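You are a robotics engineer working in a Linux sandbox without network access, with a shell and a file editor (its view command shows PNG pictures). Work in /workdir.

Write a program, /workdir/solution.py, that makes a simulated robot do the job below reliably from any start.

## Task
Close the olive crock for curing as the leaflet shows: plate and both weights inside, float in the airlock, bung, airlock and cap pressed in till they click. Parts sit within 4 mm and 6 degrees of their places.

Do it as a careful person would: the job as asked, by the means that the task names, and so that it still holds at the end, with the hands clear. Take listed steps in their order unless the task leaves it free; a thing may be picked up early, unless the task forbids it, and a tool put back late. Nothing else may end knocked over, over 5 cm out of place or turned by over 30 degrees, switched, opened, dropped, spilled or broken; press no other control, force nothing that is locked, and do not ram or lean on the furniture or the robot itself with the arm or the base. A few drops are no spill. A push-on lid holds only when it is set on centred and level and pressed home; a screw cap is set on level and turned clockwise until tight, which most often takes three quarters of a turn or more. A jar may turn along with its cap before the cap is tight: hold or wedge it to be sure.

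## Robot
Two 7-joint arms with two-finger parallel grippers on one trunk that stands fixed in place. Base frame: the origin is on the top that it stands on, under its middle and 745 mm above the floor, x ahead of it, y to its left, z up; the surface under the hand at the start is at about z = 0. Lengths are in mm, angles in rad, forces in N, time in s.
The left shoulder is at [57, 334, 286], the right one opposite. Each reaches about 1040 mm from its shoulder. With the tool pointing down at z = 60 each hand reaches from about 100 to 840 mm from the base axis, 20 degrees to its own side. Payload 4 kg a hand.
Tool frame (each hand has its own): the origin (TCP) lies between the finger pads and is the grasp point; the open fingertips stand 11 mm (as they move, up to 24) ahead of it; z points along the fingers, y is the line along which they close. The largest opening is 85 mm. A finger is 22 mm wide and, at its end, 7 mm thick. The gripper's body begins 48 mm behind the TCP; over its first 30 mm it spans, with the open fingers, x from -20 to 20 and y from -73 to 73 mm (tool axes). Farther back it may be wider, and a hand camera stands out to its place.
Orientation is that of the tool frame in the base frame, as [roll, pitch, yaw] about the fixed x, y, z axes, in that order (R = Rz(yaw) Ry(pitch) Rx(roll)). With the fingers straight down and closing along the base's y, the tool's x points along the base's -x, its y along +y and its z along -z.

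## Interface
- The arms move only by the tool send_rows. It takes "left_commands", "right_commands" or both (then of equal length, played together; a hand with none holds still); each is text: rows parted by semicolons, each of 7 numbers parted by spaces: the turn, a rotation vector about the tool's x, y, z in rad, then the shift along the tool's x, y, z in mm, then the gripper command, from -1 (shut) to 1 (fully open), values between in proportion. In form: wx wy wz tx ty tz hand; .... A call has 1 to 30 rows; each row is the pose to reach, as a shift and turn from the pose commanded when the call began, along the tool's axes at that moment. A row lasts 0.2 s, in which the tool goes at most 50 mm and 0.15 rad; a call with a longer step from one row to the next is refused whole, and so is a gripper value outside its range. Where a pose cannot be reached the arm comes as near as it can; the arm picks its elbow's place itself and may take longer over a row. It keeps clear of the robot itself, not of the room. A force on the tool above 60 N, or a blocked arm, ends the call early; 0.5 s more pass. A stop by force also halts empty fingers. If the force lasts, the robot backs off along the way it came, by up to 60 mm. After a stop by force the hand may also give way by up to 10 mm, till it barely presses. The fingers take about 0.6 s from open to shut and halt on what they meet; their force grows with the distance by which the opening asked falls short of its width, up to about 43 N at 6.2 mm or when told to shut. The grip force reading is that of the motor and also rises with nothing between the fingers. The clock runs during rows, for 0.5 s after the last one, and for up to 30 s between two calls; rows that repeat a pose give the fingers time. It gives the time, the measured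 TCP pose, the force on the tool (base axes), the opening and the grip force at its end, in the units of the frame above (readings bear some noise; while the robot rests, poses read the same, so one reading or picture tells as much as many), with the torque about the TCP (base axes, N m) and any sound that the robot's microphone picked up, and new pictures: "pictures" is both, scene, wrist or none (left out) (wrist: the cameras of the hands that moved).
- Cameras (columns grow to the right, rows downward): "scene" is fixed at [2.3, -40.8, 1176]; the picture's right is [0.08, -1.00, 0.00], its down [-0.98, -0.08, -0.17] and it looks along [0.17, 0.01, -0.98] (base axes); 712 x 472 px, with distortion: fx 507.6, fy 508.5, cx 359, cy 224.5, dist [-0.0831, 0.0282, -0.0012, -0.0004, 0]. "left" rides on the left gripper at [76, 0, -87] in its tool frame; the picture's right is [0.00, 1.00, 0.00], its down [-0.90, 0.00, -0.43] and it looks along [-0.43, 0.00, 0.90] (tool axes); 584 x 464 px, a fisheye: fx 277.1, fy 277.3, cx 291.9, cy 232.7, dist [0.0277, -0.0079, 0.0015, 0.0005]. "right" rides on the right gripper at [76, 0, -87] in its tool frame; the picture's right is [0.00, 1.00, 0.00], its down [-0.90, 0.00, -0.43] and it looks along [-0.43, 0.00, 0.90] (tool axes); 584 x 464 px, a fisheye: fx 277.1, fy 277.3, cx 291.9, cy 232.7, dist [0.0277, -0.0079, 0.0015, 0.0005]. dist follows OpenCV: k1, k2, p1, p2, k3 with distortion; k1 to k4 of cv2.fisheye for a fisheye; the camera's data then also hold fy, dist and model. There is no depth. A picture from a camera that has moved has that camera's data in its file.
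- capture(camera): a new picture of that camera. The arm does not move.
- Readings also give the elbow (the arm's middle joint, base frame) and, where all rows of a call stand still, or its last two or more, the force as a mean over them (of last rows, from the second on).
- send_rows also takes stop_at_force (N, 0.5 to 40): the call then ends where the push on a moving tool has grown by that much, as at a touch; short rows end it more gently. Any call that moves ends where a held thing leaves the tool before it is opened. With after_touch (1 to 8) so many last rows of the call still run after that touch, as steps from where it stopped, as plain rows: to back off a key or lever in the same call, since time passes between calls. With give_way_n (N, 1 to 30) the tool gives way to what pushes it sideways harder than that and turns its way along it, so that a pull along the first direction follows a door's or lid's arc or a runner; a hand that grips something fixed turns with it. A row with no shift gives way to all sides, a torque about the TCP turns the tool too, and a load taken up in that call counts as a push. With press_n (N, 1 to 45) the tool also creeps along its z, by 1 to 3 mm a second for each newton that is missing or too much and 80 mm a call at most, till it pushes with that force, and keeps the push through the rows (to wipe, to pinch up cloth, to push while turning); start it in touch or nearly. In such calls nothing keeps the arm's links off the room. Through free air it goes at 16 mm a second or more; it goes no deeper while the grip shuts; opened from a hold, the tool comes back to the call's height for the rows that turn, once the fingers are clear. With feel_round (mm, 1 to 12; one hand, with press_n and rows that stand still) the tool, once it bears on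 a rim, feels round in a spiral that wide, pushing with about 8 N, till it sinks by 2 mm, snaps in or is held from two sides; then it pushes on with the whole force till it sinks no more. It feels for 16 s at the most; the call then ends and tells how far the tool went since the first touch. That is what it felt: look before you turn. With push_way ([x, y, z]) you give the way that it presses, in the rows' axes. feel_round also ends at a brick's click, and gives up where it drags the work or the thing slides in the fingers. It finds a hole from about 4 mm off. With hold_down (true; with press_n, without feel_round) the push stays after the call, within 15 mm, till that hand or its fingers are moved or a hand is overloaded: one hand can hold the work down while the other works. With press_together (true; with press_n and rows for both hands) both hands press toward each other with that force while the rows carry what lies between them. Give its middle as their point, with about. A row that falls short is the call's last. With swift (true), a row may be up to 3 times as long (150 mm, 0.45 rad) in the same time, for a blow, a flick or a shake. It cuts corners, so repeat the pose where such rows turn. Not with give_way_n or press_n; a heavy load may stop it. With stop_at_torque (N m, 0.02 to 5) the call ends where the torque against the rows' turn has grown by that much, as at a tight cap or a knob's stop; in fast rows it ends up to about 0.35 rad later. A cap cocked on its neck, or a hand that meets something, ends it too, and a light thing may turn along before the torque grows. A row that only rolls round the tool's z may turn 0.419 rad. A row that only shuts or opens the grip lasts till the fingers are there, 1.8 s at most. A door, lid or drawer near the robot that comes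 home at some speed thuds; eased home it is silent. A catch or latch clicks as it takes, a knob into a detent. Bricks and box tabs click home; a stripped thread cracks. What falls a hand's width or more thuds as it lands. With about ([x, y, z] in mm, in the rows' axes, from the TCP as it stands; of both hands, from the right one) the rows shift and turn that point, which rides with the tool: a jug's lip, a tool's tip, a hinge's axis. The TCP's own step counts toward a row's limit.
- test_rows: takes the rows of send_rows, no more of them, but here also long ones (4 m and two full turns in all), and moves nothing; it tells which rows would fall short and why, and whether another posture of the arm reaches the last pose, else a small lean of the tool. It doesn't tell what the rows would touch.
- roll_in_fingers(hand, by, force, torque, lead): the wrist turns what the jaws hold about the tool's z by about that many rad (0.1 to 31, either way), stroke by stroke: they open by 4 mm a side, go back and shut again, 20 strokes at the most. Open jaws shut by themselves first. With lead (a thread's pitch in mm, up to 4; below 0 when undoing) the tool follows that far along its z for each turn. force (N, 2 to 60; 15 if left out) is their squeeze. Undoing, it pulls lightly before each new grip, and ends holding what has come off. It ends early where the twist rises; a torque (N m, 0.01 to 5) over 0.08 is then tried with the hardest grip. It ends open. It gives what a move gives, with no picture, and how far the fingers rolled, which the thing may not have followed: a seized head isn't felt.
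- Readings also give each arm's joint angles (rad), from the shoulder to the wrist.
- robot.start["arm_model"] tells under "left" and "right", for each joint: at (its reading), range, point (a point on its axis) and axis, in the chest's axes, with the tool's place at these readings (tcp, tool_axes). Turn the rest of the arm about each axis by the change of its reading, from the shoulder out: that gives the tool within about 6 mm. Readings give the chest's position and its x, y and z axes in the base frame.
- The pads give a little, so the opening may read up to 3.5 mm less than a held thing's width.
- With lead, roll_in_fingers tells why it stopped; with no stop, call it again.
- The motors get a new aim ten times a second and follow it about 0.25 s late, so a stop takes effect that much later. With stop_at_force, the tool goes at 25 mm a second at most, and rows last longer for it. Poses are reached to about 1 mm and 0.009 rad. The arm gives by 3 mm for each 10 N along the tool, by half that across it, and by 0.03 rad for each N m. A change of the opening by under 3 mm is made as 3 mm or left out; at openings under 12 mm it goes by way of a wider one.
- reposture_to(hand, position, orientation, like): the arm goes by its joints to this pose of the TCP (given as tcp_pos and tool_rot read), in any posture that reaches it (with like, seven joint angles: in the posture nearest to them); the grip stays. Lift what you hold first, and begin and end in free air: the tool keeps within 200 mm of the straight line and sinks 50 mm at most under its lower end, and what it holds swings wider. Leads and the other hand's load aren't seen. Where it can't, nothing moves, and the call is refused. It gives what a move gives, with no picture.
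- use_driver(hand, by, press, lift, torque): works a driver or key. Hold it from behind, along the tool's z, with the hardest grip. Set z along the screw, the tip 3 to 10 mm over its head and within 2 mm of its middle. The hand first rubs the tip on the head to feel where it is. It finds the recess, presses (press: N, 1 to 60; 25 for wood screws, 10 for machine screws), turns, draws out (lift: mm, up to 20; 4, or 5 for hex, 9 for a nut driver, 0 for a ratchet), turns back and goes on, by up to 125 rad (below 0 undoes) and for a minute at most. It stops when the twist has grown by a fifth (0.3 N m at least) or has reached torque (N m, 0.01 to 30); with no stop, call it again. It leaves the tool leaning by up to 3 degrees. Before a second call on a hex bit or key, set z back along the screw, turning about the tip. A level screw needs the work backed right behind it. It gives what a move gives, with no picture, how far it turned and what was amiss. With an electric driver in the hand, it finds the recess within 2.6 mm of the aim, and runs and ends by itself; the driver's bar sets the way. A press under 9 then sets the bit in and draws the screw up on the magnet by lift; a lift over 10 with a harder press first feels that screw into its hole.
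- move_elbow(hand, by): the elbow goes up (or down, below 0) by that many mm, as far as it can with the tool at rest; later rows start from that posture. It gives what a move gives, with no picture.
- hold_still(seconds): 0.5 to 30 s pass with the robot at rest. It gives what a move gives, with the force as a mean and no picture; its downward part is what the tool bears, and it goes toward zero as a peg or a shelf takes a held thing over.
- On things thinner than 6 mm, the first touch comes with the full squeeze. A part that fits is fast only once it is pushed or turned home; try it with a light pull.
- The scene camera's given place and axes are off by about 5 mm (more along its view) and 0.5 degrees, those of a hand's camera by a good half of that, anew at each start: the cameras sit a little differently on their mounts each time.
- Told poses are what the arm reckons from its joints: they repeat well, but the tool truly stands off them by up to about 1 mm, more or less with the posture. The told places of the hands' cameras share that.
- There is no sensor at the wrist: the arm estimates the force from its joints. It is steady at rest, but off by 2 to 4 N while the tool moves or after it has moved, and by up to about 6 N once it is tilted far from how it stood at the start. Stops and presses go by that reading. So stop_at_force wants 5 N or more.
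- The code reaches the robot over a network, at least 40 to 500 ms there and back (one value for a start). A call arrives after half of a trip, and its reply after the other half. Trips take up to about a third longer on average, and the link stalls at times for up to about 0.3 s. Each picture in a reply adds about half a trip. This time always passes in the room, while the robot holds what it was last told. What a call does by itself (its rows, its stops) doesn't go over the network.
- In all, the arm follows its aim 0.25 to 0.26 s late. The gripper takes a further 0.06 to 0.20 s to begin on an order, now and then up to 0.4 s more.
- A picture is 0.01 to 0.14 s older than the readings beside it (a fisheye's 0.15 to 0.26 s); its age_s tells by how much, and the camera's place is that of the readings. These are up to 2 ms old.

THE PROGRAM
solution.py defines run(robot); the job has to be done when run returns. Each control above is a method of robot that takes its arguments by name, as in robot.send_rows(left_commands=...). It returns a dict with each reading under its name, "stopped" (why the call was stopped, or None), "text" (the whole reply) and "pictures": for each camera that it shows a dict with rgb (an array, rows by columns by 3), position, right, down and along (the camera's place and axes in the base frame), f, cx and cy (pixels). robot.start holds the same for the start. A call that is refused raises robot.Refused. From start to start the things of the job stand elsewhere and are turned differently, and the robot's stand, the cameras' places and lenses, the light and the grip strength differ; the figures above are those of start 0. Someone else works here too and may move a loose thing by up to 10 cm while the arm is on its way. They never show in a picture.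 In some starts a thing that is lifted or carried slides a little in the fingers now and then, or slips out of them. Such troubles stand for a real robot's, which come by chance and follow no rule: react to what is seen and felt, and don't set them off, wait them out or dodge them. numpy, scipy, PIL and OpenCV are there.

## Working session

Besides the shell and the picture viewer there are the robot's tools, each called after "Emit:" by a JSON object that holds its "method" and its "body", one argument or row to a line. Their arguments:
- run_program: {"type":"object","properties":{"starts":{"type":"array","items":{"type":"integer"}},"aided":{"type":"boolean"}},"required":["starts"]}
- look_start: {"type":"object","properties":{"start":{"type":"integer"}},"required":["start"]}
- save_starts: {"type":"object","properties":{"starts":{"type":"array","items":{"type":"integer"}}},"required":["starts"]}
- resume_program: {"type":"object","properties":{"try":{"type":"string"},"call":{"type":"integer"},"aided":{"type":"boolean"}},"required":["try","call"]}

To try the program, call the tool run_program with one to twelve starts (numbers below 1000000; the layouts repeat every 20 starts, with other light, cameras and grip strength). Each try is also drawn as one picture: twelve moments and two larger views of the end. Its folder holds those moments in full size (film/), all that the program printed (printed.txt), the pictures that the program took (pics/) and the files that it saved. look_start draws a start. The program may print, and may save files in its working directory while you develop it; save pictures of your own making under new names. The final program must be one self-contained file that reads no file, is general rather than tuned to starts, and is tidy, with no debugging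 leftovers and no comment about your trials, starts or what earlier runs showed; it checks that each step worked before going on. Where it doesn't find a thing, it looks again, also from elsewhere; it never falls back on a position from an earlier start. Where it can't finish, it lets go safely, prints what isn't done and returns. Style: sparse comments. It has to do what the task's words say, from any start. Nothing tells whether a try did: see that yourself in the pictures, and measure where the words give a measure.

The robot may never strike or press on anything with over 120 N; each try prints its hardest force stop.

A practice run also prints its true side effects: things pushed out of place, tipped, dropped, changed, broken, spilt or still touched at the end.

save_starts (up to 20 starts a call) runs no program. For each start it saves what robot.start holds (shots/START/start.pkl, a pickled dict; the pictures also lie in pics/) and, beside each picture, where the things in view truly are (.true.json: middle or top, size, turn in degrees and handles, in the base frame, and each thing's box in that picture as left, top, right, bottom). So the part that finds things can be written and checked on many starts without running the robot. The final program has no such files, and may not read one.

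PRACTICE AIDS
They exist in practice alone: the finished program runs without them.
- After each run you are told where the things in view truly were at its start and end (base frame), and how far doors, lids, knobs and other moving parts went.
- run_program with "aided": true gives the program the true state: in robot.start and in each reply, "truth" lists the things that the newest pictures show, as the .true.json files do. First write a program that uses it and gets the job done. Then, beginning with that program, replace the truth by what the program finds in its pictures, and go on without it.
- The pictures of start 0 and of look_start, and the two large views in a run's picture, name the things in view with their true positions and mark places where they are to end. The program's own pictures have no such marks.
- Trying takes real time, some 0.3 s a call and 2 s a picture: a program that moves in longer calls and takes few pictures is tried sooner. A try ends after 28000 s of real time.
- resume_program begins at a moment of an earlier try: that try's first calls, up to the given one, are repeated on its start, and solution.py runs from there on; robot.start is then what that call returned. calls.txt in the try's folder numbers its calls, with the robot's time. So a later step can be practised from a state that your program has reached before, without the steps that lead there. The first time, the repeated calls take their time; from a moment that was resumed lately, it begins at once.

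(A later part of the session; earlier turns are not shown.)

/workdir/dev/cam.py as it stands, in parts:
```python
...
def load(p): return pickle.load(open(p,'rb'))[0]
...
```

```bash
cd /workdir; cat dev/lib.py dev/data.py dev/cam.py; ls runs | tail -20; ls runs/015_start20 | head; cat runs/015_start20/out.txt | cut -c1-220 | tail -70
```

```text
import sys,json,glob,os
sys.path.insert(0,'/workdir/dev')
import data, cam
from cam import save
for f in ('a_head','b_parts','b_view','b_find'):
    if os.path.exists(f'/workdir/src/{f}.py'): exec(compile(open(f'/workdir/src/{f}.py').read(),f,'exec'))
NAME={'crock': 'olive crock', 'plate': 'pressing plate', 'weight': 'half-moon weight', 'lid': 'crock lid', 'bung': 'rubber bung', 'airlock': 'airlock body', 'float': 'airlock float', 'cap': 'airlock cap'}
PARTS={p.name:p for p in (CROCK,PLATE,WEIGHT,LID,BUNG,AIRLOCK,FLOAT,CAP)}
RUNS=sorted(glob.glob('/workdir/runs/009_*')+glob.glob('/workdir/runs/010_*'))
NONE=Pose([0,0,0])
def tool(r): return Pose(r['p'],r['R'])
def view(r,mount=None): return View(data.pic(r),mount or (Pose(*r['mount']) if 'mount' in r else NONE),tool(r),r['gap'])
def truths(r,part):
    out=[]
    for t in r['truth'] or []:
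        if t['name']==NAME[part.name]:
            pose=upright(np.array(t['centre'])*FLAT+(sum(t['foot_top_z'])/2-part.height/2)*UP,np.radians(t['yaw']))
            if part is WEIGHT: pose=pose+-2.4*pose.R[:,1]
            pose.raw=t; out.append(pose)
    return out
def show(v,items,centre=None,size=200,out=400,mask=True,gamma=.8,label=''):
    c=v.project(items[0][1].place([0,0,items[0][0].height/2])) if centre is None else np.array(centre)
    s=out/size
    M=np.array([[s,0,(out-1)/2-s*c[0]],[0,s,(out-1)/2-s*c[1]]])
    rgb=(255*(v.lens['rgb']/255)**gamma).astype(np.uint8)
    if mask:
        e=cv2.morphologyEx(v.hidden,cv2.MORPH_GRADIENT,np.ones((2,2),np.uint8))>0; rgb[e]=rgb[e]*.5+np.array([0,0,127])
    im=cv2.warpAffine(rgb,M,(out,out),flags=cv2.INTER_CUBIC)
    for part,pose in items:
        pts,n,t,sh=v.edges(part,pose,3)
        px=v.project(pose.place(pts))
        for q,u,h in zip(px,t,sh):
            a=np.round(M@[*q,1]).astype(int); good=np.linalg.norm(q-u)<1 and h>1
            cv2.circle(im,(int(a[0]),int(a[1])),1,(0,255,0) if good else (255,0,255),-1)
    cv2.putText(im,label,(3,12),0,.42,(0,255,255),1)
    return im
def grid(name,ims,cols):
    ims=list(ims)
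    while len(ims)%cols: ims.append(ims[0]*0)
    save(name,np.vstack([np.hstack(ims[i:i+cols]) for i in range(0,len(ims),cols)]))
import sys,json,glob,os
sys.path.insert(0,'/workdir/dev')
from cam import *
from fitdev import loadpng
def records(run):
    log=json.load(open(run+'/log.json'))
    files={c:[f for f in sorted(glob.glob(f'{run}/pics/*_{c}.png')) if not os.path.basename(f).startswith('000_')] for c in ('left','right')}
    n={'left':0,'right':0}
    for r in log:
        r['file']=files[r['side']][n[r['side']]]; n[r['side']]+=1; r['run']=run
    return log
def pic(r): return loadpng(r['file'])
import numpy as np, cv2, pickle
def project(pic, P):
    d = np.asarray(P, float) - pic['position']
    x, y, z = d @ pic['right'], d @ pic['down'], d @ pic['along']
    k = pic['dist']
    if pic['model'] == 'fisheye':
        r = np.hypot(x, y) + 1e-9; t = np.arctan2(r, z); t2 = t * t
        s = t * (1 + t2 * (k[0] + t2 * (k[1] + t2 * (k[2] + t2 * k[3])))) / r
        u, v = x * s, y * s
    else:
        x, y = x / z, y / z; r2 = x * x + y * y
        g = 1 + r2 * (k[0] + r2 * (k[1] + r2 * k[4]))
        u = x * g + 2 * k[2] * x * y + k[3] * (r2 + 2 * x * x)
        v = y * g + k[2] * (r2 + 2 * y * y) + 2 * k[3] * x * y
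    return np.stack([u * pic['f'] + pic['cx'], v * pic['fy'] + pic['cy']], -1)
def ray(pic, uv):
    uv=np.asarray(uv,float)
    x=(uv[...,0]-pic['cx'])/pic['f']; y=(uv[...,1]-pic['cy'])/pic['fy']
    r=np.hypot(x,y)+1e-12; t=r.copy(); k=pic['dist']
    for _ in range(8):
        t2=t*t; t=r/(1 + t2 * (k[0] + t2 * (k[1] + t2 * (k[2] + t2 * k[3]))))
    s=np.sin(t)/r
    return (x*s)[...,None]*pic['right']+(y*s)[...,None]*pic['down']+np.cos(t)[...,None]*pic['along']
def plane(pic, o, a, b, w, h, res):
    u=(np.arange(int(w/res))-(w/res-1)/2)*res; v=(np.arange(int(h/res))-(h/res-1)/2)*res
    P=np.asarray(o,float)+u[None,:,None]*np.asarray(a,float)+v[:,None,None]*np.asarray(b,float)
    m=project(pic,P).astype(np.float32)
    return cv2.remap(pic['rgb'],m[...,0],m[...,1],cv2.INTER_CUBIC)
def top(pic,c,w,res): return plane(pic,c,[0,-1,0],[-1,0,0],w,w,res)
def load(p): return pickle.load(open(p,'rb'))[0]
def save(n,im): cv2.imwrite('/workdir/view/'+n+'.png',np.ascontiguousarray(im[...,::-1]) if im.ndim==3 else im)
def ticks(im,res,step=10):
    im=im.copy()
    for k in range(-200,201,step):
        x=int(round((im.shape[1]-1)/2+k/res)); y=int(round((im.shape[0]-1)/2+k/res))
        l=16 if k==0 else 7
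        cv2.line(im,(x,0),(x,l),(0,255,255)); cv2.line(im,(0,y),(l,y),(0,255,255))
    return im
010_start1
010_start10
010_start13
010_start3
010_start4
010_start5
010_start6
010_start7
010_start8
010_start9
011_start13
012_start13
013_start6
014_start6
015_start20
015_start21
015_start22
015_start23
015_start24
015_start25
calls.txt
film
film.png
log.json
out.txt
pics
printed.txt
solution.py
the fingers did not get round the weight
 173.8 PLAN weight at [255.0, 352.0, 3.0] lean -12 twist 3.52 room 66
   find #20 weight r25: 0.81 [256.1, 351.4, 2.9] err=[-0.3, 0.4, -2.1] yaw=-0.1
   183.7 left {'stop_at_force': 10} p=[259.5, 353.7, 46.8] F=[-0.7, -0.7, -0.2] gap=36.4 
   find #21 weight r12: 0.69 [255.1, 351.6, 3.0] err=[-1.3, 0.5, -2.0] yaw=-0.8
   held [5.3, -0.0, 43.5] gap 12.0 from [255.6, 351.3, 3.6] err=[-0.9, 0.2, -1.4] yaw=-0.1
   track #22 [4.6, -0.3, 43.4] foot-seat 79.6 gap 12.0 err=[0.7, 1.0, -0.6] yaw=0.1
   find #22 plate r20: 0.85 [397.2, 109.4, 62.0] err=[0.2, 0.4, 0.0] yaw=-0.1
   track #23 [4.7, -0.6, 43.3] foot-seat 58.0 gap 12.0 err=[0.9, -0.0, -1.1] yaw=-0.2
   207.8 left {'stop_at_force': 7} p=[421.9, 88.5, 108.8] F=[0.9, -0.5, -0.5] gap=12.0 ["stopped in row 14 (left hand): the force on the tool changed by as much as was asked; the commanded pose now lies on the row's line
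   track #24 [5.2, -0.3, 44.2] foot-seat -1.5 gap 12.0 err=[0.5, 0.4, -1.8] yaw=-0.2
   find #25 weight r12: 0.69 [423.9, 91.0, 66.0] err=[-0.1, -0.3, 0.0] yaw=-0.8
 214.4 DONE weight off [-0.2, -0.8, 0.0]
   find #26 lid r25: 0.84 [341.8, -153.2, -4.2] err=[-2.2, 2.8, -9.2]
   find #26 lid r25: 0.85 [341.8, -153.2, -3.9] err=[-2.2, 2.8, -8.9]
   find #26 lid r25: 0.82 [341.8, -153.2, -3.7] err=[-2.2, 2.8, -8.7]
   find #27 lid r25: 0.65 [341.7, -153.7, -2.7] err=[-2.3, 2.3, -7.7]
   find #27 lid r25: 0.82 [341.7, -153.7, -2.7] err=[-2.3, 2.3, -7.7]
   find #27 lid r25: 0.71 [341.7, -153.7, -2.6] err=[-2.3, 2.3, -7.6]
   find #28 lid r25: 0.66 [344.9, -156.4, -2.5] err=[0.9, -0.4, -7.5]
   find #28 lid r25: 0.83 [344.9, -156.4, -2.4] err=[0.9, -0.4, -7.4]
   find #28 lid r25: 0.73 [344.9, -156.4, -2.4] err=[0.9, -0.4, -7.4]
   find #29 lid r25: 0.88 [345.9, -156.9, -4.3] err=[1.9, -0.9, -9.3]
   find #29 lid r25: 0.86 [345.8, -156.9, -3.8] err=[1.8, -0.9, -8.8]
   find #29 lid r25: 0.81 [345.7, -156.9, -3.5] err=[1.7, -0.9, -8.5]
  mount right [-0.77  2.38 -7.85] [0.22 0.01 0.  ]
 245.5 PLAN lid at [343.0, -155.0, 5.0] lean 0 twist 1.80 room 67
   find #30 lid r25: 0.79 [343.4, -154.9, 4.9] err=[-0.6, 1.1, -0.1]
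   264.0 right {'stop_at_force': 10} p=[344.1, -153.8, 46.2] F=[1.0, 0.7, 2.2] gap=68.0 
   find #31 lid r12: 0.69 [343.2, -155.1, 5.6] err=[-0.8, 0.9, 0.6]
   held [-0.1, -0.0, 41.4] gap 42.4 from [343.3, -155.0, 5.3] err=[-0.7, 1.0, 0.3]
   track #32 [0.5, 0.3, 41.8] foot-seat 35.7 gap 42.4 err=[-1.2, 1.0, -1.0]
   find #32 crock r20: 0.46 [396.6, 110.2, 0.0] err=[-0.4, 1.2, 0.0]
   track #33 [0.7, 0.2, 41.2] foot-seat 16.6 gap 42.4 err=[-0.2, 0.4, 0.1]
   287.8 right {'stop_at_force': 7} p=[396.8, 111.0, 149.3] F=[-1.2, 0.0, -1.2] gap=42.4 ["stopped in row 5 (right hand): the force on the tool changed by as much as was asked; the commanded pose now lies on the row's li
   track #34 [0.9, 0.3, 41.2] foot-seat 0.1 gap 42.4 err=[-0.5, 0.6, -0.2]
   find #35 lid r12: 0.61 [396.7, 111.4, 108.0] err=[-0.3, 1.4, 0.0]
 294.4 DONE lid off [0.1, 1.1, 0.0]
 294.4 PLAN bung at [109.0, -132.0, 2.0] lean -8 twist 2.91 room -13
   find #36 bung r25: 0.88 [103.7, -128.8, -1.0] err=[-0.3, 0.2, -1.0]
   309.9 right {'stop_at_force': 10} p=[104.6, -127.0, 36.5] F=[0.4, -0.7, 2.6] gap=54.0 
   find #37 bung r12: 
   find #37 bung r130: 
the bung is not where it was
   find #38 bung r380: 0.65 [139.5, -180.6, 1.2] err=[2.5, 1.4, -0.3] TILT=90
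 320.9 PLAN bung at [139.0, -181.0, 1.0] lean -16 twist 3.46 room 24
   find #39 bung r25: 
   find #39 bung r130: 
the bung is not where it was
   find #40 bung r380: 0.62 [139.1, -180.8, 1.6] err=[2.1, 1.2, 0.1] TILT=90
 342.7 PLAN bung at [139.0, -181.0, 2.0] lean -16 twist 3.46 room 24
   find #41 bung r25: 
   find #41 bung r130: 
the bung is not where it was
   find #42 bung r380: 0.61 [139.3, -180.2, 1.2] err=[2.3, 1.8, -0.3] TILT=90
 364.3 PLAN bung at [139.0, -180.0, 1.0] lean -16 twist 3.46 room 24
   find #43 bung r25: 
   find #43 bung r130: 
the bung is not where it was
   find #44 bung r380: 0.65 [139.3, -180.5, 1.2] err=[2.3, 1.5, -0.3] TILT=90
 385.8 PLAN bung at [139.0, -181.0, 1.0] lean -16 twist 3.46 room 24
   find #45 bung r25: 
   find #45 bung r130: 
the bung is not where it was
   find #46 bung r380: 0.62 [139.7, -180.5, 1.2] err=[2.7, 1.5, -0.3] TILT=90
 407.6 PLAN bung at [140.0, -180.0, 1.0] lean -16 twist 3.46 room 24
   find #47 bung r25: 
   find #47 bung r130: 
the bung is not where it was
not done
```

```bash
cd /workdir; cat dev/bundle.py; cat runs/015_start23/out.txt | cut -c1-200
```

```text
import sys; sys.path.insert(0,'/workdir/dev')
from lib import *
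import dataclasses,pickle
from scipy.spatial import cKDTree
G0={'olive crock':dict(R=75,z=112.5,Ro=65.6,zo=62),
'pressing plate':dict(R=63.5,t=4,hl=58,hw=6,hz=38),
'half-moon weight':dict(R=62,c=5,o=32,t=15.5,z0=0,hl=38,hw=12,hz=34),
'crock lid':dict(r=10,rz=33,k=22,k0=26,k1=32,R=75,z0=7,z1=12),
'rubber bung':dict(r=4.5,R=15,z0=11,z1=27,p0=9),
'airlock body':dict(ri=15.5,R=18,z0=14,z1=62),
'airlock float':dict(R=11,z0=0,z1=40),
'airlock cap':dict(R=22,z0=0,z1=15)}
def build(n,g):
    P={'olive crock':lambda R,z,Ro,zo:((disc(R,z),ANY),(disc(Ro,zo),DARK)),
    'pressing plate':lambda R,t,hl,hw,hz:((slab(hl,hw,hz),BRIGHT),(drum((R,0),(R,t)),BRIGHT)),
    'half-moon weight':lambda R,c,o,t,z0,hl,hw,hz:((slab(hl,hw,hz),BRIGHT),(half_moon(R,c,o,z0,t),ANY)),
    'crock lid':lambda r,rz,k,k0,k1,R,z0,z1:((disc(r,rz),DARK),(drum((k,k0),(k,k1)),ANY),(drum((R,z0),(R,z1)),ANY)),
    'rubber bung':lambda r,R,z0,z1,p0:((disc(r,z1),DARK),(drum((R,z0),(R,z1)),DARK),(drum((p0,0),(10,z0)),DARK)),
    'airlock body':lambda ri,R,z0,z1:((disc(ri,z1),DARK),(disc(R,z1),BRIGHT),(drum((R,z0),(R,z1)),BRIGHT)),
    'airlock float':lambda R,z0,z1:((drum((R,z0),(R,z1)),ANY),),
    'airlock cap':lambda R,z0,z1:((drum((R,z0),(R,z1)),ANY),)}[n](**g)
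    return dataclasses.replace(PARTS[n],pieces=P)
RIM=dataclasses.replace(CROCK,pieces=CROCK.pieces[:1],colour=((-180,360),(0,1),(0,1)))
def calib(log,side):
    rs=[r for r in log if r['tag']=='calib' and r['side']==side]
    if not rs: return None
    C=CROCK if side=='left' else RIM
    vs=[view(r) for r in rs]; g=truths(rs[0],CROCK)[0]; seeds=[]
    for v in vs:
        seeds.append(max((fit(C,[v],vote(v,C,[g+dz*UP],g.p,20)[0][1],(3,3,3,0,0,0)) for dz in (-8,-4,0,4,8)),key=lambda q:v.agreement(C,q)))
    q=fit(C,vs,g,(5,5,0,0,0,0),mount_spread=(3,3,4,.006,.006,.006),reaches=(3,4,3,2,2),seeds=seeds)
    return vs[0].mount
def solve(run,side,G,gsig):
    log=data.records(run); m=calib(log,side)
    if m is None: return None
    x={('m',i):v for i,v in enumerate(np.r_[m.p,turn_between(np.eye(3),m.R)])}; sig={('m',i):(4 if i<3 else .007) for i in range(6)}; x0={k:0 for k in x}
    items=[]; inst={}
    for r in log:
        if r['side']!=side: continue
        kind,_,n=r['tag'].partition(' ')
        if kind=='calib': n='olive crock'
        elif kind not in('above','at','placed'): continue
        ts=truths(r,PARTS[n])
        if not ts: continue
        if kind=='placed' and n in('airlock float','half-moon weight'): continue
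        t=min(ts,key=lambda q:q.apart(tool(r)))
        if t.raw['tilt']>1 or (kind=='at' and t.apart(tool(r))>20) or t.apart(tool(r))>120: continue
        z={'olive crock':0}.get(n, PARTS[n].seat if kind=='placed' else (7 if n=='airlock body' else 5*(t.p[2]>2.5)))
        key=(n,round(t.p[0]),round(t.p[1]),z); inst[key]=upright(t.p*FLAT+z*UP,t.yaw)
        for i in range(3): x[key,i]=x0[key,i]=0; sig[key,i]=(1,1,.02)[i]
        for k,v in G[n].items(): x[n,k]=x0[n,k]=v; sig[n,k]=gsig
        items.append((view(r,m),key,r))
    def state(it,x):
        v,key,r=it; n=key[0]
        v.mount=Pose([x['m',i] for i in range(3)],turn([x['m',i] for i in range(3,6)]))
        part=build(n,{k:x[n,k] for k in G[n]})
        if n=='olive crock' and side=='right': part=dataclasses.replace(part,pieces=part.pieces[:1])
        if n=='rubber bung' and key[3]>50 or n=='airlock body' and key[3]>50: part=dataclasses.replace(part,pieces=part.pieces[:2])
        b=inst[key]; return v,part,upright(b.p+[x[key,0],x[key,1],0],b.yaw+x[key,2])
    def res(it,x,e):
        v,part,pose=state(it,x); pts,ways,sh=v.outline(part,pose)
        px=v.project(pose.place(pts)); nn=unit(v.project(pose.place(pts+.5*ways))-px)[:,::-1]*[1,-1]
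        i=cKDTree(np.c_[pts*2,nn*5]).query(np.c_[e[0]*2,e[1]*5])[1]
        return np.sum((px[i]-e[2])*unit(nn[i]+e[1]),1)
    keys=list(x); S=np.array([sig[k] for k in keys])
    for reach in (4,3,2,2):
        H=np.eye(len(keys)); b=np.array([(x[k]-x0[k])/sig[k] for k in keys]); st=[]
        for it in items:
            v,part,pose=state(it,x); e=v.edges(part,pose,reach); r0=res(it,x,e)
            J=np.zeros((len(r0),len(keys)))
            for j,k in enumerate(keys):
                if k[0] in('m',it[1],it[1][0]):
                    h=.2 if sig[k]>.1 else .001
                    J[:,j]=np.clip((res(it,{**x,k:x[k]+h},e)-res(it,{**x,k:x[k]-h},e))/2,-.8,.8)/h*sig[k]
            w=e[3]**2/(e[3]**2+4)*300/(len(r0)+20)/(1+(r0/(reach/3))**2)**2
            H+=J.T*w@J; b+=J.T*w@r0; st.append((it[2]['tag'][:2]+it[2]['tag'][-4:],round(float(np.median(abs(r0))),2)))
        d=-np.linalg.solve(H,b)
        for j,k in enumerate(keys): x[k]+=d[j]*sig[k]
    return x,m,st,[(it[2],state(it,x)) for it in items]
if __name__=='__main__':
    out={}
    for run in RUNS:
        for side in ('left','right'):
            o=solve(run,side,G0,1.0)
            if o is None: continue
            x,m,st,_=o; out[run,side]=x
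            print(run[-8:],side,m.p.round(1),np.round([x['m',i] for i in range(3)],1),np.degrees(turn_between(np.eye(3),m.R)).round(2),np.degrees([x['m',i] for i in range(3,6)]).round(2),max(st,key=lambda s:s[1]),flush=True)
    pickle.dump(out,open('/tmp/bundle.pkl','wb'))
    for n,g in G0.items():
        print(n,' '.join(f"{k}={np.median(v):.2f}±{np.std(v):.2f}" for k in g for v in [[x[n,k] for (r,s),x in out.items() if (n,k) in x and not (k[-1]=='o' and n=='olive crock' and s=='right')]]))
   find #0 crock r380: 0.65 [410.2, 94.9, -0.2] err=[1.2, 0.9, -0.2]
   find #0 lid r380: 0.88 [344.5, -149.7, 1.3] err=[-0.5, 3.3, -3.7]
   find #0 weight r380: 0.49 [566.9, 35.6, 4.7] err=[170.2, -352.2, -0.3] yaw=-75.2; 0.43 [383.2, -384.2, 5.8] err=[95.2, -765.8, 0.8] yaw=87.0
   find #0 cap r380: 0.94 [455.6, -217.2, 1.1] err=[0.6, 2.8, -3.9]
   find #0 float r380: 0.84 [340.0, -301.7, 4.9] err=[-3.0, 1.3, -0.1]
   find #0 airlock r380: 0.87 [439.8, -305.8, 5.6] err=[-0.2, 2.2, -1.4]
   find #0 bung r380: 0.76 [96.3, -81.1, 1.3] err=[1.3, 1.9, 1.3]; 0.55 [341.2, -301.1, 2.5] err=[246.2, -218.1, 2.5]
   find #1 crock r380: 0.75 [410.4, 92.8, -6.7] err=[1.4, -1.2, -6.7]
   find #1 plate r380: 0.91 [321.5, 531.8, 2.3] err=[-1.5, 1.8, -2.7] yaw=1.3; 0.50 [430.3, 394.8, 3.2] err=[107.3, -135.2, -1.8] yaw=-27.3
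   find #1 weight r380: 0.88 [397.8, 391.7, 1.3] err=[-0.6, 1.6, -3.7] yaw=-0.1; 0.80 [285.1, 386.7, 0.9] err=[-0.5, 2.8, -4.1] yaw=0.0; 0.49 [350.6, 536.9, 4.1] err=[-43.2, 147.8, -0.9] yaw=18.6; 0.4
   find #1 bung r380: 0.85 [99.8, -77.5, 0.8] err=[4.8, 5.5, 0.8]
   find #2 plate r25: 0.92 [323.6, 530.8, 2.3] err=[0.6, 0.8, -2.7] yaw=0.2
   find #2 plate r25: 0.93 [323.6, 530.8, 2.5] err=[0.6, 0.8, -2.5] yaw=0.3
   find #2 plate r25: 0.92 [323.6, 530.8, 2.7] err=[0.6, 0.8, -2.3] yaw=0.3
   find #3 plate r25: 0.72 [323.7, 530.3, 2.3] err=[0.7, 0.3, -2.7] yaw=0.5
   find #3 plate r25: 0.90 [323.7, 530.3, 2.4] err=[0.7, 0.3, -2.6] yaw=0.6
   find #3 plate r25: 0.71 [323.7, 530.3, 2.4] err=[0.7, 0.3, -2.6] yaw=0.6
   find #4 plate r25: 0.78 [320.6, 530.0, 1.6] err=[-2.4, 0.0, -3.4] yaw=0.1
   find #4 plate r25: 0.91 [320.6, 530.0, 1.7] err=[-2.4, 0.0, -3.3] yaw=0.2
   find #4 plate r25: 0.73 [320.6, 530.1, 1.8] err=[-2.4, 0.1, -3.2] yaw=0.2
   find #5 plate r25: 0.91 [320.9, 529.9, 2.6] err=[-2.1, -0.1, -2.4] yaw=-0.1
   find #5 plate r25: 0.92 [320.9, 529.9, 2.7] err=[-2.1, -0.1, -2.3] yaw=-0.1
   find #5 plate r25: 0.91 [320.9, 529.9, 2.9] err=[-2.1, -0.1, -2.1] yaw=-0.1
  mount left [ 1.11  2.5  -2.21] [0.13 0.05 0.  ]
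  55.4 PLAN plate at [322.0, 530.0, 5.0] lean 0 twist 4.64 room 57
   find #6 plate r25: 0.90 [322.5, 530.9, 5.0] err=[-0.5, 0.9, 0.0] yaw=-0.1
    66.4 left {'stop_at_force': 10} p=[322.6, 531.1, 44.7] F=[0.8, -0.4, 1.5] gap=30.0 
   find #7 plate r12: 
   find #7 plate r130: 0.93 [392.9, 525.9, 4.5] err=[0.9, -0.1, -0.5] yaw=19.6
the plate is not where it was
  71.7 PLAN plate at [393.0, 526.0, 5.0] lean 0 twist 5.10 room 42
   find #8 plate r25: 0.80 [391.6, 526.2, 4.9] err=[-0.4, 0.2, -0.1] yaw=9.0
    81.8 left {'stop_at_force': 10} p=[391.7, 526.1, 44.6] F=[-0.2, -0.6, 1.5] gap=30.0 
   find #9 plate r12: 0.78 [392.0, 526.0, 4.4] err=[0.0, 0.0, -0.6] yaw=0.6
   held [-0.5, -0.0, 40.3] gap 6.0 from [391.9, 526.1, 4.4] err=[-0.1, 0.1, -0.6] yaw=0.2
   track #10 [-0.9, 0.5, 40.2] foot-seat 83.5 gap 6.0 err=[0.2, -0.1, -0.4] yaw=0.2
   find #10 crock r20: 0.59 [408.2, 93.9, 0.0] err=[-0.8, -0.1, 0.0]
   track #11 [-0.8, 0.5, 40.2] foot-seat 61.8 gap 6.0 err=[-0.2, 0.0, -0.3] yaw=-0.2
   103.6 left {'stop_at_force': 7} p=[407.1, 94.1, 101.9] F=[0.5, -0.3, 0.9] gap=6.0 ["stopped in row 15 (left hand): the force on the tool changed by as much as was asked; the commanded pose now lies
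   track #12 [-0.7, 0.6, 40.2] foot-seat -0.3 gap 6.0 err=[0.1, 0.3, -0.0] yaw=0.1
   find #13 plate r12: 0.82 [406.4, 93.4, 62.0] err=[-0.6, 0.4, 0.0] yaw=0.4
 109.1 DONE plate off [-1.8, -0.4, 0.0]
 109.1 PLAN weight at [398.0, 392.0, 1.0] lean 0 twist 4.58 room 12
   find #14 weight r25: 0.90 [398.6, 388.1, 1.3] err=[0.2, -2.0, -3.7] yaw=-0.1
   120.9 left {'stop_at_force': 10} p=[398.5, 387.8, 43.8] F=[0.0, -0.8, 4.1] gap=36.0 
   find #15 weight r12: 0.59 [399.1, 386.7, 2.1] err=[0.7, -3.5, -2.9] yaw=0.3
   held [-0.1, -0.0, 42.0] gap 12.0 from [398.4, 389.2, 3.6] err=[-0.0, -1.0, -1.4] yaw=-0.1
   track #16 [0.1, 0.1, 41.6] foot-seat 80.2 gap 12.0 err=[-0.8, 0.1, -1.2] yaw=-0.2
   find #16 plate r20: 0.79 [406.6, 93.6, 62.0] err=[-0.4, 0.6, 0.0] yaw=0.4
   track #17 [-0.0, -0.0, 41.7] foot-seat 58.3 gap 12.0 err=[-1.0, -0.4, -1.7] yaw=-0.3
   141.7 left {'stop_at_force': 7} p=[378.7, 110.7, 106.5] F=[1.1, -0.1, -0.7] gap=12.0 ["stopped in row 14 (left hand): the force on the tool changed by as much as was asked; the commanded pose now l
   track #18 [-0.6, 0.2, 42.1] foot-seat -1.6 gap 12.0 err=[-0.6, -0.3, -1.6] yaw=0.2
   find #19 weight r12: 0.67 [378.2, 110.4, 66.0] err=[-0.8, -0.3, 0.0] yaw=0.7
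 147.2 DONE weight off [-1.7, -1.0, 0.0]
 147.2 PLAN weight at [285.0, 387.0, 1.0] lean -8 twist 4.34 room 64
   find #20 weight r25: 0.82 [285.6, 381.9, 1.3] err=[0.0, -2.0, -3.7] yaw=-0.0
   159.5 left {'stop_at_force': 10} p=[286.7, 384.2, 45.1] F=[1.1, -0.2, 3.5] gap=36.5 
   find #21 weight r12: 0.66 [286.4, 383.7, 3.7] err=[0.8, -0.2, -1.3] yaw=0.1
   held [3.9, 0.0, 43.2] gap 12.0 from [286.0, 383.6, 3.9] err=[0.4, -0.3, -1.1] yaw=-0.5
   track #22 [3.6, 0.7, 43.2] foot-seat 79.6 gap 12.0 err=[-0.6, -0.8, -1.4] yaw=0.3
   find #22 plate r20: 0.84 [406.6, 93.6, 62.0] err=[-0.4, 0.6, 0.0] yaw=0.4
   track #23 [3.6, 0.6, 43.4] foot-seat 57.6 gap 12.0 err=[-0.1, -0.3, -1.2] yaw=0.2
   177.4 left {'stop_at_force': 7} p=[433.9, 77.4, 107.9] F=[0.9, -0.1, -1.7] gap=12.0 ["stopped in row 14 (left hand): the force on the tool changed by as much as was asked; the commanded pose now li
   track #24 [3.6, 0.6, 43.4] foot-seat -1.5 gap 12.0 err=[0.1, -1.2, -0.9] yaw=0.3
   find #25 weight r12: 0.73 [433.1, 76.5, 66.0] err=[-0.9, 0.2, 0.0] yaw=0.7
 182.9 DONE weight off [-0.3, 0.7, 0.0]
   find #26 lid r25: 0.86 [346.8, -152.0, 3.2] err=[1.8, 1.0, -1.8]
   find #26 lid r25: 0.89 [346.8, -152.0, 3.3] err=[1.8, 1.0, -1.7]
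   find #26 lid r25: 0.87 [346.8, -152.0, 3.6] err=[1.8, 1.0, -1.4]
   find #27 lid r25: 0.62 [347.1, -152.2, 4.3] err=[2.1, 0.8, -0.7]
   find #27 lid r25: 0.82 [347.1, -152.2, 4.3] err=[2.1, 0.8, -0.7]
   find #27 lid r25: 0.77 [347.1, -152.2, 4.3] err=[2.1, 0.8, -0.7]
   find #28 lid r25: 0.52 [343.6, -156.4, 2.1] err=[-1.4, -3.4, -2.9]
   find #28 lid r25: 0.76 [342.3, -155.1, 4.2] err=[-2.7, -2.1, -0.8]
   find #28 lid r25: 0.70 [342.2, -155.1, 4.3] err=[-2.8, -2.1, -0.7]
   find #29 lid r25: 0.80 [341.8, -155.1, 3.1] err=[-3.2, -2.1, -1.9]
   find #29 lid r25: 0.84 [341.7, -155.1, 3.5] err=[-3.3, -2.1, -1.5]
   find #29 lid r25: 0.82 [341.7, -155.1, 3.7] err=[-3.3, -2.1, -1.3]
  mount right [ 2.54  0.7  -0.74] [ 0.06  0.07 -0.01]
 212.3 PLAN lid at [345.0, -154.0, 5.0] lean 0 twist 1.80 room 67
   find #30 lid r25: 0.81 [345.0, -153.8, 5.0] err=[0.0, -0.8, -0.0]
   229.2 right {'stop_at_force': 10} p=[344.9, -153.9, 45.8] F=[-3.2, -1.0, -0.3] gap=68.0 
   find #31 lid r12: 0.64 [345.4, -153.7, 5.2] err=[0.4, -0.7, 0.2]
   held [0.3, -0.0, 42.0] gap 42.5 from [345.3, -153.8, 5.2] err=[0.3, -0.8, 0.2]
   track #32 [-0.1, -0.4, 41.8] foot-seat 37.3 gap 42.5 err=[0.8, -0.9, 0.1]
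   find #32 crock r20: 0.45 [409.2, 93.3, 0.0] err=[0.2, -0.7, 0.0]
   track #33 [-0.1, -0.6, 41.7] foot-seat 15.8 gap 42.5 err=[0.3, -0.8, 0.2]
   248.0 right {'stop_at_force': 7} p=[409.3, 93.0, 150.0] F=[-4.2, -0.7, -2.3] gap=42.5 ["stopped in row 5 (right hand): the force on the tool changed by as much as was asked; the commanded pose now 
   track #34 [-0.0, -0.6, 41.6] foot-seat 0.4 gap 42.5 err=[0.0, -0.5, 0.3]
   find #35 lid r12: 0.63 [408.8, 92.6, 108.0] err=[-0.2, -0.4, 0.0]
 253.4 DONE lid off [-0.4, -0.7, 0.0]
 253.4 PLAN bung at [100.0, -78.0, 1.0] lean -4 twist 1.29 room 18
   find #36 bung r25: 0.89 [94.9, -83.4, -1.0] err=[-0.1, -0.4, -1.0]
   266.0 right {'stop_at_force': 10} p=[96.4, -84.2, 35.5] F=[-3.6, -0.4, 0.4] gap=54.0 
   find #37 bung r12: 0.75 [95.1, -83.3, -0.2] err=[0.1, -0.3, -0.2]
   held [1.2, 0.0, 36.8] gap 28.0 from [95.3, -83.4, -0.0] err=[0.3, -0.4, -0.0]
   track #38 [0.8, -0.5, 37.3] foot-seat 41.3 gap 28.0 err=[-0.5, -0.4, -0.8]
   find #38 lid r20: 0.70 [408.6, 92.4, 108.0] err=[-0.4, -0.6, 0.0]
   track #39 [0.9, -0.7, 37.2] foot-seat 20.5 gap 29.2 err=[-0.3, 0.1, -0.7]
   282.4 right {'stop_at_force': 7} p=[409.0, 90.2, 167.8] F=[-2.6, -0.2, 0.0] gap=29.2 ["stopped in row 5 (right hand): the force on the tool changed by as much as was asked; the commanded pose now l
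   track #40 [0.8, -0.6, 37.1] foot-seat 0.8 gap 29.2 err=[0.2, -0.4, -0.3]
   287.9 right {'stop_at_force': 6} p=[409.2, 93.2, 182.6] F=[-0.8, 0.8, -0.5] gap=6.8 ["stopped in row 4 (right hand): the force on the tool changed by as much as was asked; the commanded pose now li
   290.1 right {'press_n': 15} p=[410.8, 94.7, 181.3] F=[-1.4, -0.4, 15.2] gap=6.0 ['heard: snap']
   find #41 bung r12: 0.77 [409.4, 92.4, 130.0] err=[0.4, -0.6, 0.0]
 294.9 DONE bung off [0.8, -0.0, 0.0]
 294.9 PLAN airlock at [440.0, -306.0, 6.0] lean 0 twist 4.65 room 41
   find #42 airlock r25: 0.85 [440.1, -309.0, 6.6] err=[0.1, -1.0, -0.4]
   316.7 right {'stop_at_force': 10} p=[440.1, -308.6, 67.5] F=[-1.0, -0.5, -1.0] gap=60.5 
   find #43 airlock r12: 0.77 [439.7, -308.7, 7.3] err=[-0.3, -0.7, 0.3]
   held [0.0, -0.0, 60.4] gap 36.0 from [439.8, -308.7, 7.3] err=[-0.2, -0.7, 0.3]
   track #44 [0.1, -0.6, 60.2] foot-seat 44.2 gap 36.0 err=[0.9, -1.4, 0.0]
   find #44 bung r20: 0.78 [409.2, 92.5, 130.0] err=[0.2, -0.5, 0.0]
   track #45 [0.2, -0.6, 60.1] foot-seat 22.8 gap 36.0 err=[0.8, -1.2, 0.1]
   336.2 right {'stop_at_force': 7} p=[409.9, 92.5, 205.4] F=[-3.5, -0.5, 0.8] gap=36.0 ["stopped in row 6 (right hand): the force on the tool changed by as much as was asked; the commanded pose now l
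   track #46 [0.2, -0.6, 60.1] foot-seat 2.3 gap 36.0 err=[0.7, -0.9, 0.5]
   341.6 right {'stop_at_force': 6} p=[409.2, 92.4, 230.4] F=[-4.5, 0.6, 0.8] gap=24.0 ["stopped in row 4 (right hand): the force on the tool changed by as much as was asked; the commanded pose now li
   343.9 right {'press_n': 15} p=[409.5, 92.9, 230.3] F=[-6.4, -2.2, 15.1] gap=24.0 
   346.1 right {'press_n': 25} p=[409.1, 92.9, 228.9] F=[-8.2, -5.1, 24.9] gap=24.8 ['heard: snap']
   find #47 airlock r12: 0.95 [409.1, 92.8, 143.0] err=[0.1, -0.2, 0.0]
 350.9 DONE airlock off [-0.1, 0.3, 0.0]
 350.9 PLAN float at [340.0, -302.0, 5.0] lean 0 twist 1.73 room 75
   find #48 float r25: 0.95 [342.5, -303.2, 3.0] err=[-0.5, -0.2, -2.0]
   370.1 right {'stop_at_force': 10} p=[342.2, -302.8, 52.6] F=[-2.1, 0.1, 0.3] gap=45.5 
   find #49 float r12: 0.92 [342.9, -303.1, 5.0] err=[-0.1, -0.1, -0.0]
   held [0.4, 0.0, 49.5] gap 20.8 from [342.9, -303.2, 5.0] err=[-0.1, -0.2, 0.0]
   track #50 [0.1, -0.6, 49.2] foot-seat 76.2 gap 20.8 err=[-0.3, -0.4, 0.0]
   find #50 airlock r20: 0.91 [409.3, 92.7, 143.0] err=[0.3, -0.3, 0.0]
   track #51 [0.1, -0.6, 49.3] foot-seat 54.1 gap 20.8 err=[-0.1, -0.2, 0.1]
   392.9 right {'stop_at_force': 7} p=[408.3, 92.1, 230.5] F=[-3.8, -0.6, -0.8] gap=20.8 
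   find #52 float r12: 0.94 [408.2, 91.3, 160.0] err=[0.2, -0.7, 0.0]
 398.0 DONE float off [-1.1, -1.4, 0.0]
 398.0 PLAN cap at [456.0, -217.0, 1.0] lean 0 twist 4.70 room 46
   find #53 cap r25: 0.90 [454.9, -221.4, 4.1] err=[-0.1, -1.4, -0.9]
   417.9 right {'stop_at_force': 10} p=[455.1, -221.3, 29.7] F=[-3.6, 1.0, 0.2] gap=68.8 
   find #54 cap r12: 0.91 [454.9, -220.8, 5.2] err=[-0.1, -0.8, 0.2]
   held [-0.4, -0.0, 25.5] gap 43.2 from [454.8, -220.9, 5.2] err=[-0.2, -0.9, 0.2]
   track #55 [-0.1, -0.7, 25.6] foot-seat 37.7 gap 43.2 err=[0.3, -0.8, -0.2]
   find #55 airlock r20: 0.95 [409.3, 92.4, 143.0] err=[0.3, -0.6, 0.0]
   track #56 [-0.3, -0.7, 25.8] foot-seat 16.8 gap 43.2 err=[0.8, -1.2, -0.1]
   439.1 right {'stop_at_force': 7} p=[409.7, 93.6, 223.6] F=[-2.9, -3.1, 0.9] gap=43.2 ["stopped in row 5 (right hand): the force on the tool changed by as much as was asked; the commanded pose now l
   track #57 [-0.3, -0.8, 25.9] foot-seat 0.7 gap 43.2 err=[0.7, -1.4, -0.5]
   444.9 right {'stop_at_force': 6} p=[409.5, 92.9, 237.0] F=[-3.5, -0.9, 0.0] gap=14.5 ["stopped in row 4 (right hand): the force on the tool changed by as much as was asked; the commanded pose now l
   447.1 right {'press_n': 15} p=[409.4, 93.0, 236.7] F=[-5.5, -2.7, 14.8] gap=14.8 
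   449.3 right {'press_n': 25} p=[410.0, 93.9, 235.6] F=[-5.5, -3.7, 26.0] gap=14.0 ['heard: snap']
   find #58 cap r12: 0.94 [410.1, 94.2, 197.0] err=[0.1, -0.8, 0.0]
 454.2 DONE cap off [0.9, 1.8, 0.0]
```

```bash
cd /workdir; python3 - <<'E'
import json
log=json.load(open('runs/015_start20/log.json'))
for i in (35,36,37,38,39):
    r=log[i]; print(i,r['tag'],[round(x) for x in r['p']],r['clock'])
    for t in r['truth']:
        if 'bung' in t['name'] or 'tray' in t['name'] or i==36: print('    ',t)
E
cat runs/015_start20/printed.txt | tail -30; sed -n 1,10p runs/015_start20/calls.txt
```

```text
35 inspect<place lid [336, 135, 216] 294.4
     {'name': 'rubber bung', 'centre': [104.0, -129.0, 14.0], 'size': [30.0, 30.0, 27.0], 'yaw': -127.0, 'tilt': 0, 'foot_top_z': [0.0, 27.0]}
     {'name': 'weights tray', 'centre': [344.0, 450.0, 6.0], 'size': [310.0, 290.0, 12.0], 'yaw': -87.0, 'tilt': 0, 'foot_top_z': [0.0, 12.0]}
     {'name': 'airlock tray', 'centre': [353.0, -211.0, 11.0], 'size': [310.0, 290.0, 21.0], 'yaw': -90.0, 'tilt': 0, 'foot_top_z': [0.0, 21.0]}
36 fetch<place bung [109, -131, 139] 303.1
     {'name': 'olive crock', 'centre': [397.0, 109.0, 58.0], 'size': [150.0, 150.0, 115.0], 'yaw': 21.0, 'tilt': 0, 'foot_top_z': [0.0, 115.0]}
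     {'name': 'pressing plate', 'centre': [397.0, 109.0, 81.0], 'size': [127.0, 127.0, 38.0], 'yaw': -123.0, 'tilt': 0, 'foot_top_z': [62.0, 100.0]}
     {'name': 'half-moon weight', 'centre': [426.0, 90.0, 83.0], 'size': [124.0, 57.0, 34.0], 'yaw': -123.0, 'tilt': 0, 'foot_top_z': [66.0, 100.0]}
     {'name': 'half-moon weight', 'centre': [369.0, 129.0, 83.0], 'size': [124.0, 57.0, 34.0], 'yaw': 57.0, 'tilt': 0, 'foot_top_z': [66.0, 100.0]}
     {'name': 'crock lid', 'centre': [397.0, 110.0, 125.0], 'size': [150.0, 150.0, 33.0], 'yaw': -67.0, 'tilt': 0, 'foot_top_z': [108.0, 141.0]}
     {'name': 'airlock float', 'centre': [340.0, -306.0, 25.0], 'size': [22.0, 22.0, 40.0], 'yaw': -90.0, 'tilt': 0, 'foot_top_z': [5.0, 45.0]}
     {'name': 'rubber bung', 'centre': [104.0, -129.0, 14.0], 'size': [30.0, 30.0, 27.0], 'yaw': -127.0, 'tilt': 0, 'foot_top_z': [0.0, 27.0]}
     {'name': 'airlock body', 'centre': [437.0, -311.0, 38.0], 'size': [36.0, 36.0, 62.0], 'yaw': -90.0, 'tilt': 0, 'foot_top_z': [7.0, 69.0]}
     {'name': 'airlock cap', 'centre': [453.0, -224.0, 13.0], 'size': [44.0, 44.0, 15.0], 'yaw': -90.0, 'tilt': 0, 'foot_top_z': [5.0, 20.0]}
     {'name': 'airlock tray', 'centre': [353.0, -211.0, 11.0], 'size': [310.0, 290.0, 21.0], 'yaw': -90.0, 'tilt': 0, 'foot_top_z': [0.0, 21.0]}
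     {'name': 'balcony door left sash', 'centre': [289.0, 741.0, 362.0], 'handles': [[-63.0, 697.0, 305.0]], 'moves': 'slides', 'axis': [1.0, 0.0, 0.0], 'now': 0.0, 'shut_open': [0.0, 600.0]}
     {'name': 'weights tray', 'centre': [344.0, 450.0, 6.0], 'size': [310.0, 290.0, 12.0], 'yaw': -87.0, 'tilt': 0, 'foot_top_z': [0.0, 12.0]}
37 fetch<place bung [104, -128, 36] 309.9
     {'name': 'rubber bung', 'centre': [137.0, -182.0, 15.0], 'size': [30.0, 30.0, 27.0], 'yaw': -148.0, 'tilt': 90, 'foot_top_z': [-4.0, 34.0]}
     {'name': 'airlock tray', 'centre': [353.0, -211.0, 11.0], 'size': [310.0, 290.0, 21.0], 'yaw': -90.0, 'tilt': 0, 'foot_top_z': [0.0, 21.0]}
     {'name': 'weights tray', 'centre': [344.0, 450.0, 6.0], 'size': [310.0, 290.0, 12.0], 'yaw': -87.0, 'tilt': 0, 'foot_top_z': [0.0, 12.0]}
38 survey<seek bung [230, -220, 360] 320.9
     {'name': 'rubber bung', 'centre': [137.0, -182.0, 15.0], 'size': [30.0, 30.0, 27.0], 'yaw': -148.0, 'tilt': 90, 'foot_top_z': [-4.0, 34.0]}
     {'name': 'airlock tray', 'centre': [353.0, -211.0, 11.0], 'size': [310.0, 290.0, 21.0], 'yaw': -90.0, 'tilt': 0, 'foot_top_z': [0.0, 21.0]}
     {'name': 'weights tray', 'centre': [344.0, 450.0, 6.0], 'size': [310.0, 290.0, 12.0], 'yaw': -87.0, 'tilt': 0, 'foot_top_z': [0.0, 12.0]}
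39 fetch<place bung [139, -176, 140] 330.7
     {'name': 'rubber bung', 'centre': [137.0, -182.0, 15.0], 'size': [30.0, 30.0, 27.0], 'yaw': -148.0, 'tilt': 90, 'foot_top_z': [-4.0, 34.0]}
     {'name': 'airlock tray', 'centre': [353.0, -211.0, 11.0], 'size': [310.0, 290.0, 21.0], 'yaw': -90.0, 'tilt': 0, 'foot_top_z': [0.0, 21.0]}
     {'name': 'weights tray', 'centre': [344.0, 450.0, 6.0], 'size': [310.0, 290.0, 12.0], 'yaw': -87.0, 'tilt': 0, 'foot_top_z': [0.0, 12.0]}
the fingers did not get round the weight
the bung is not where it was
the bung is not where it was
the bung is not where it was
the bung is not where it was
the bung is not where it was
the bung is not where it was
not done

1 8.3 s reposture_to
2 9.6 s send_rows
3 10.0 s capture
4 25.9 s reposture_to
5 27.1 s send_rows
6 27.4 s capture
7 35.2 s reposture_to
8 36.4 s send_rows
9 43.0 s reposture_to
10 44.3 s send_rows
```

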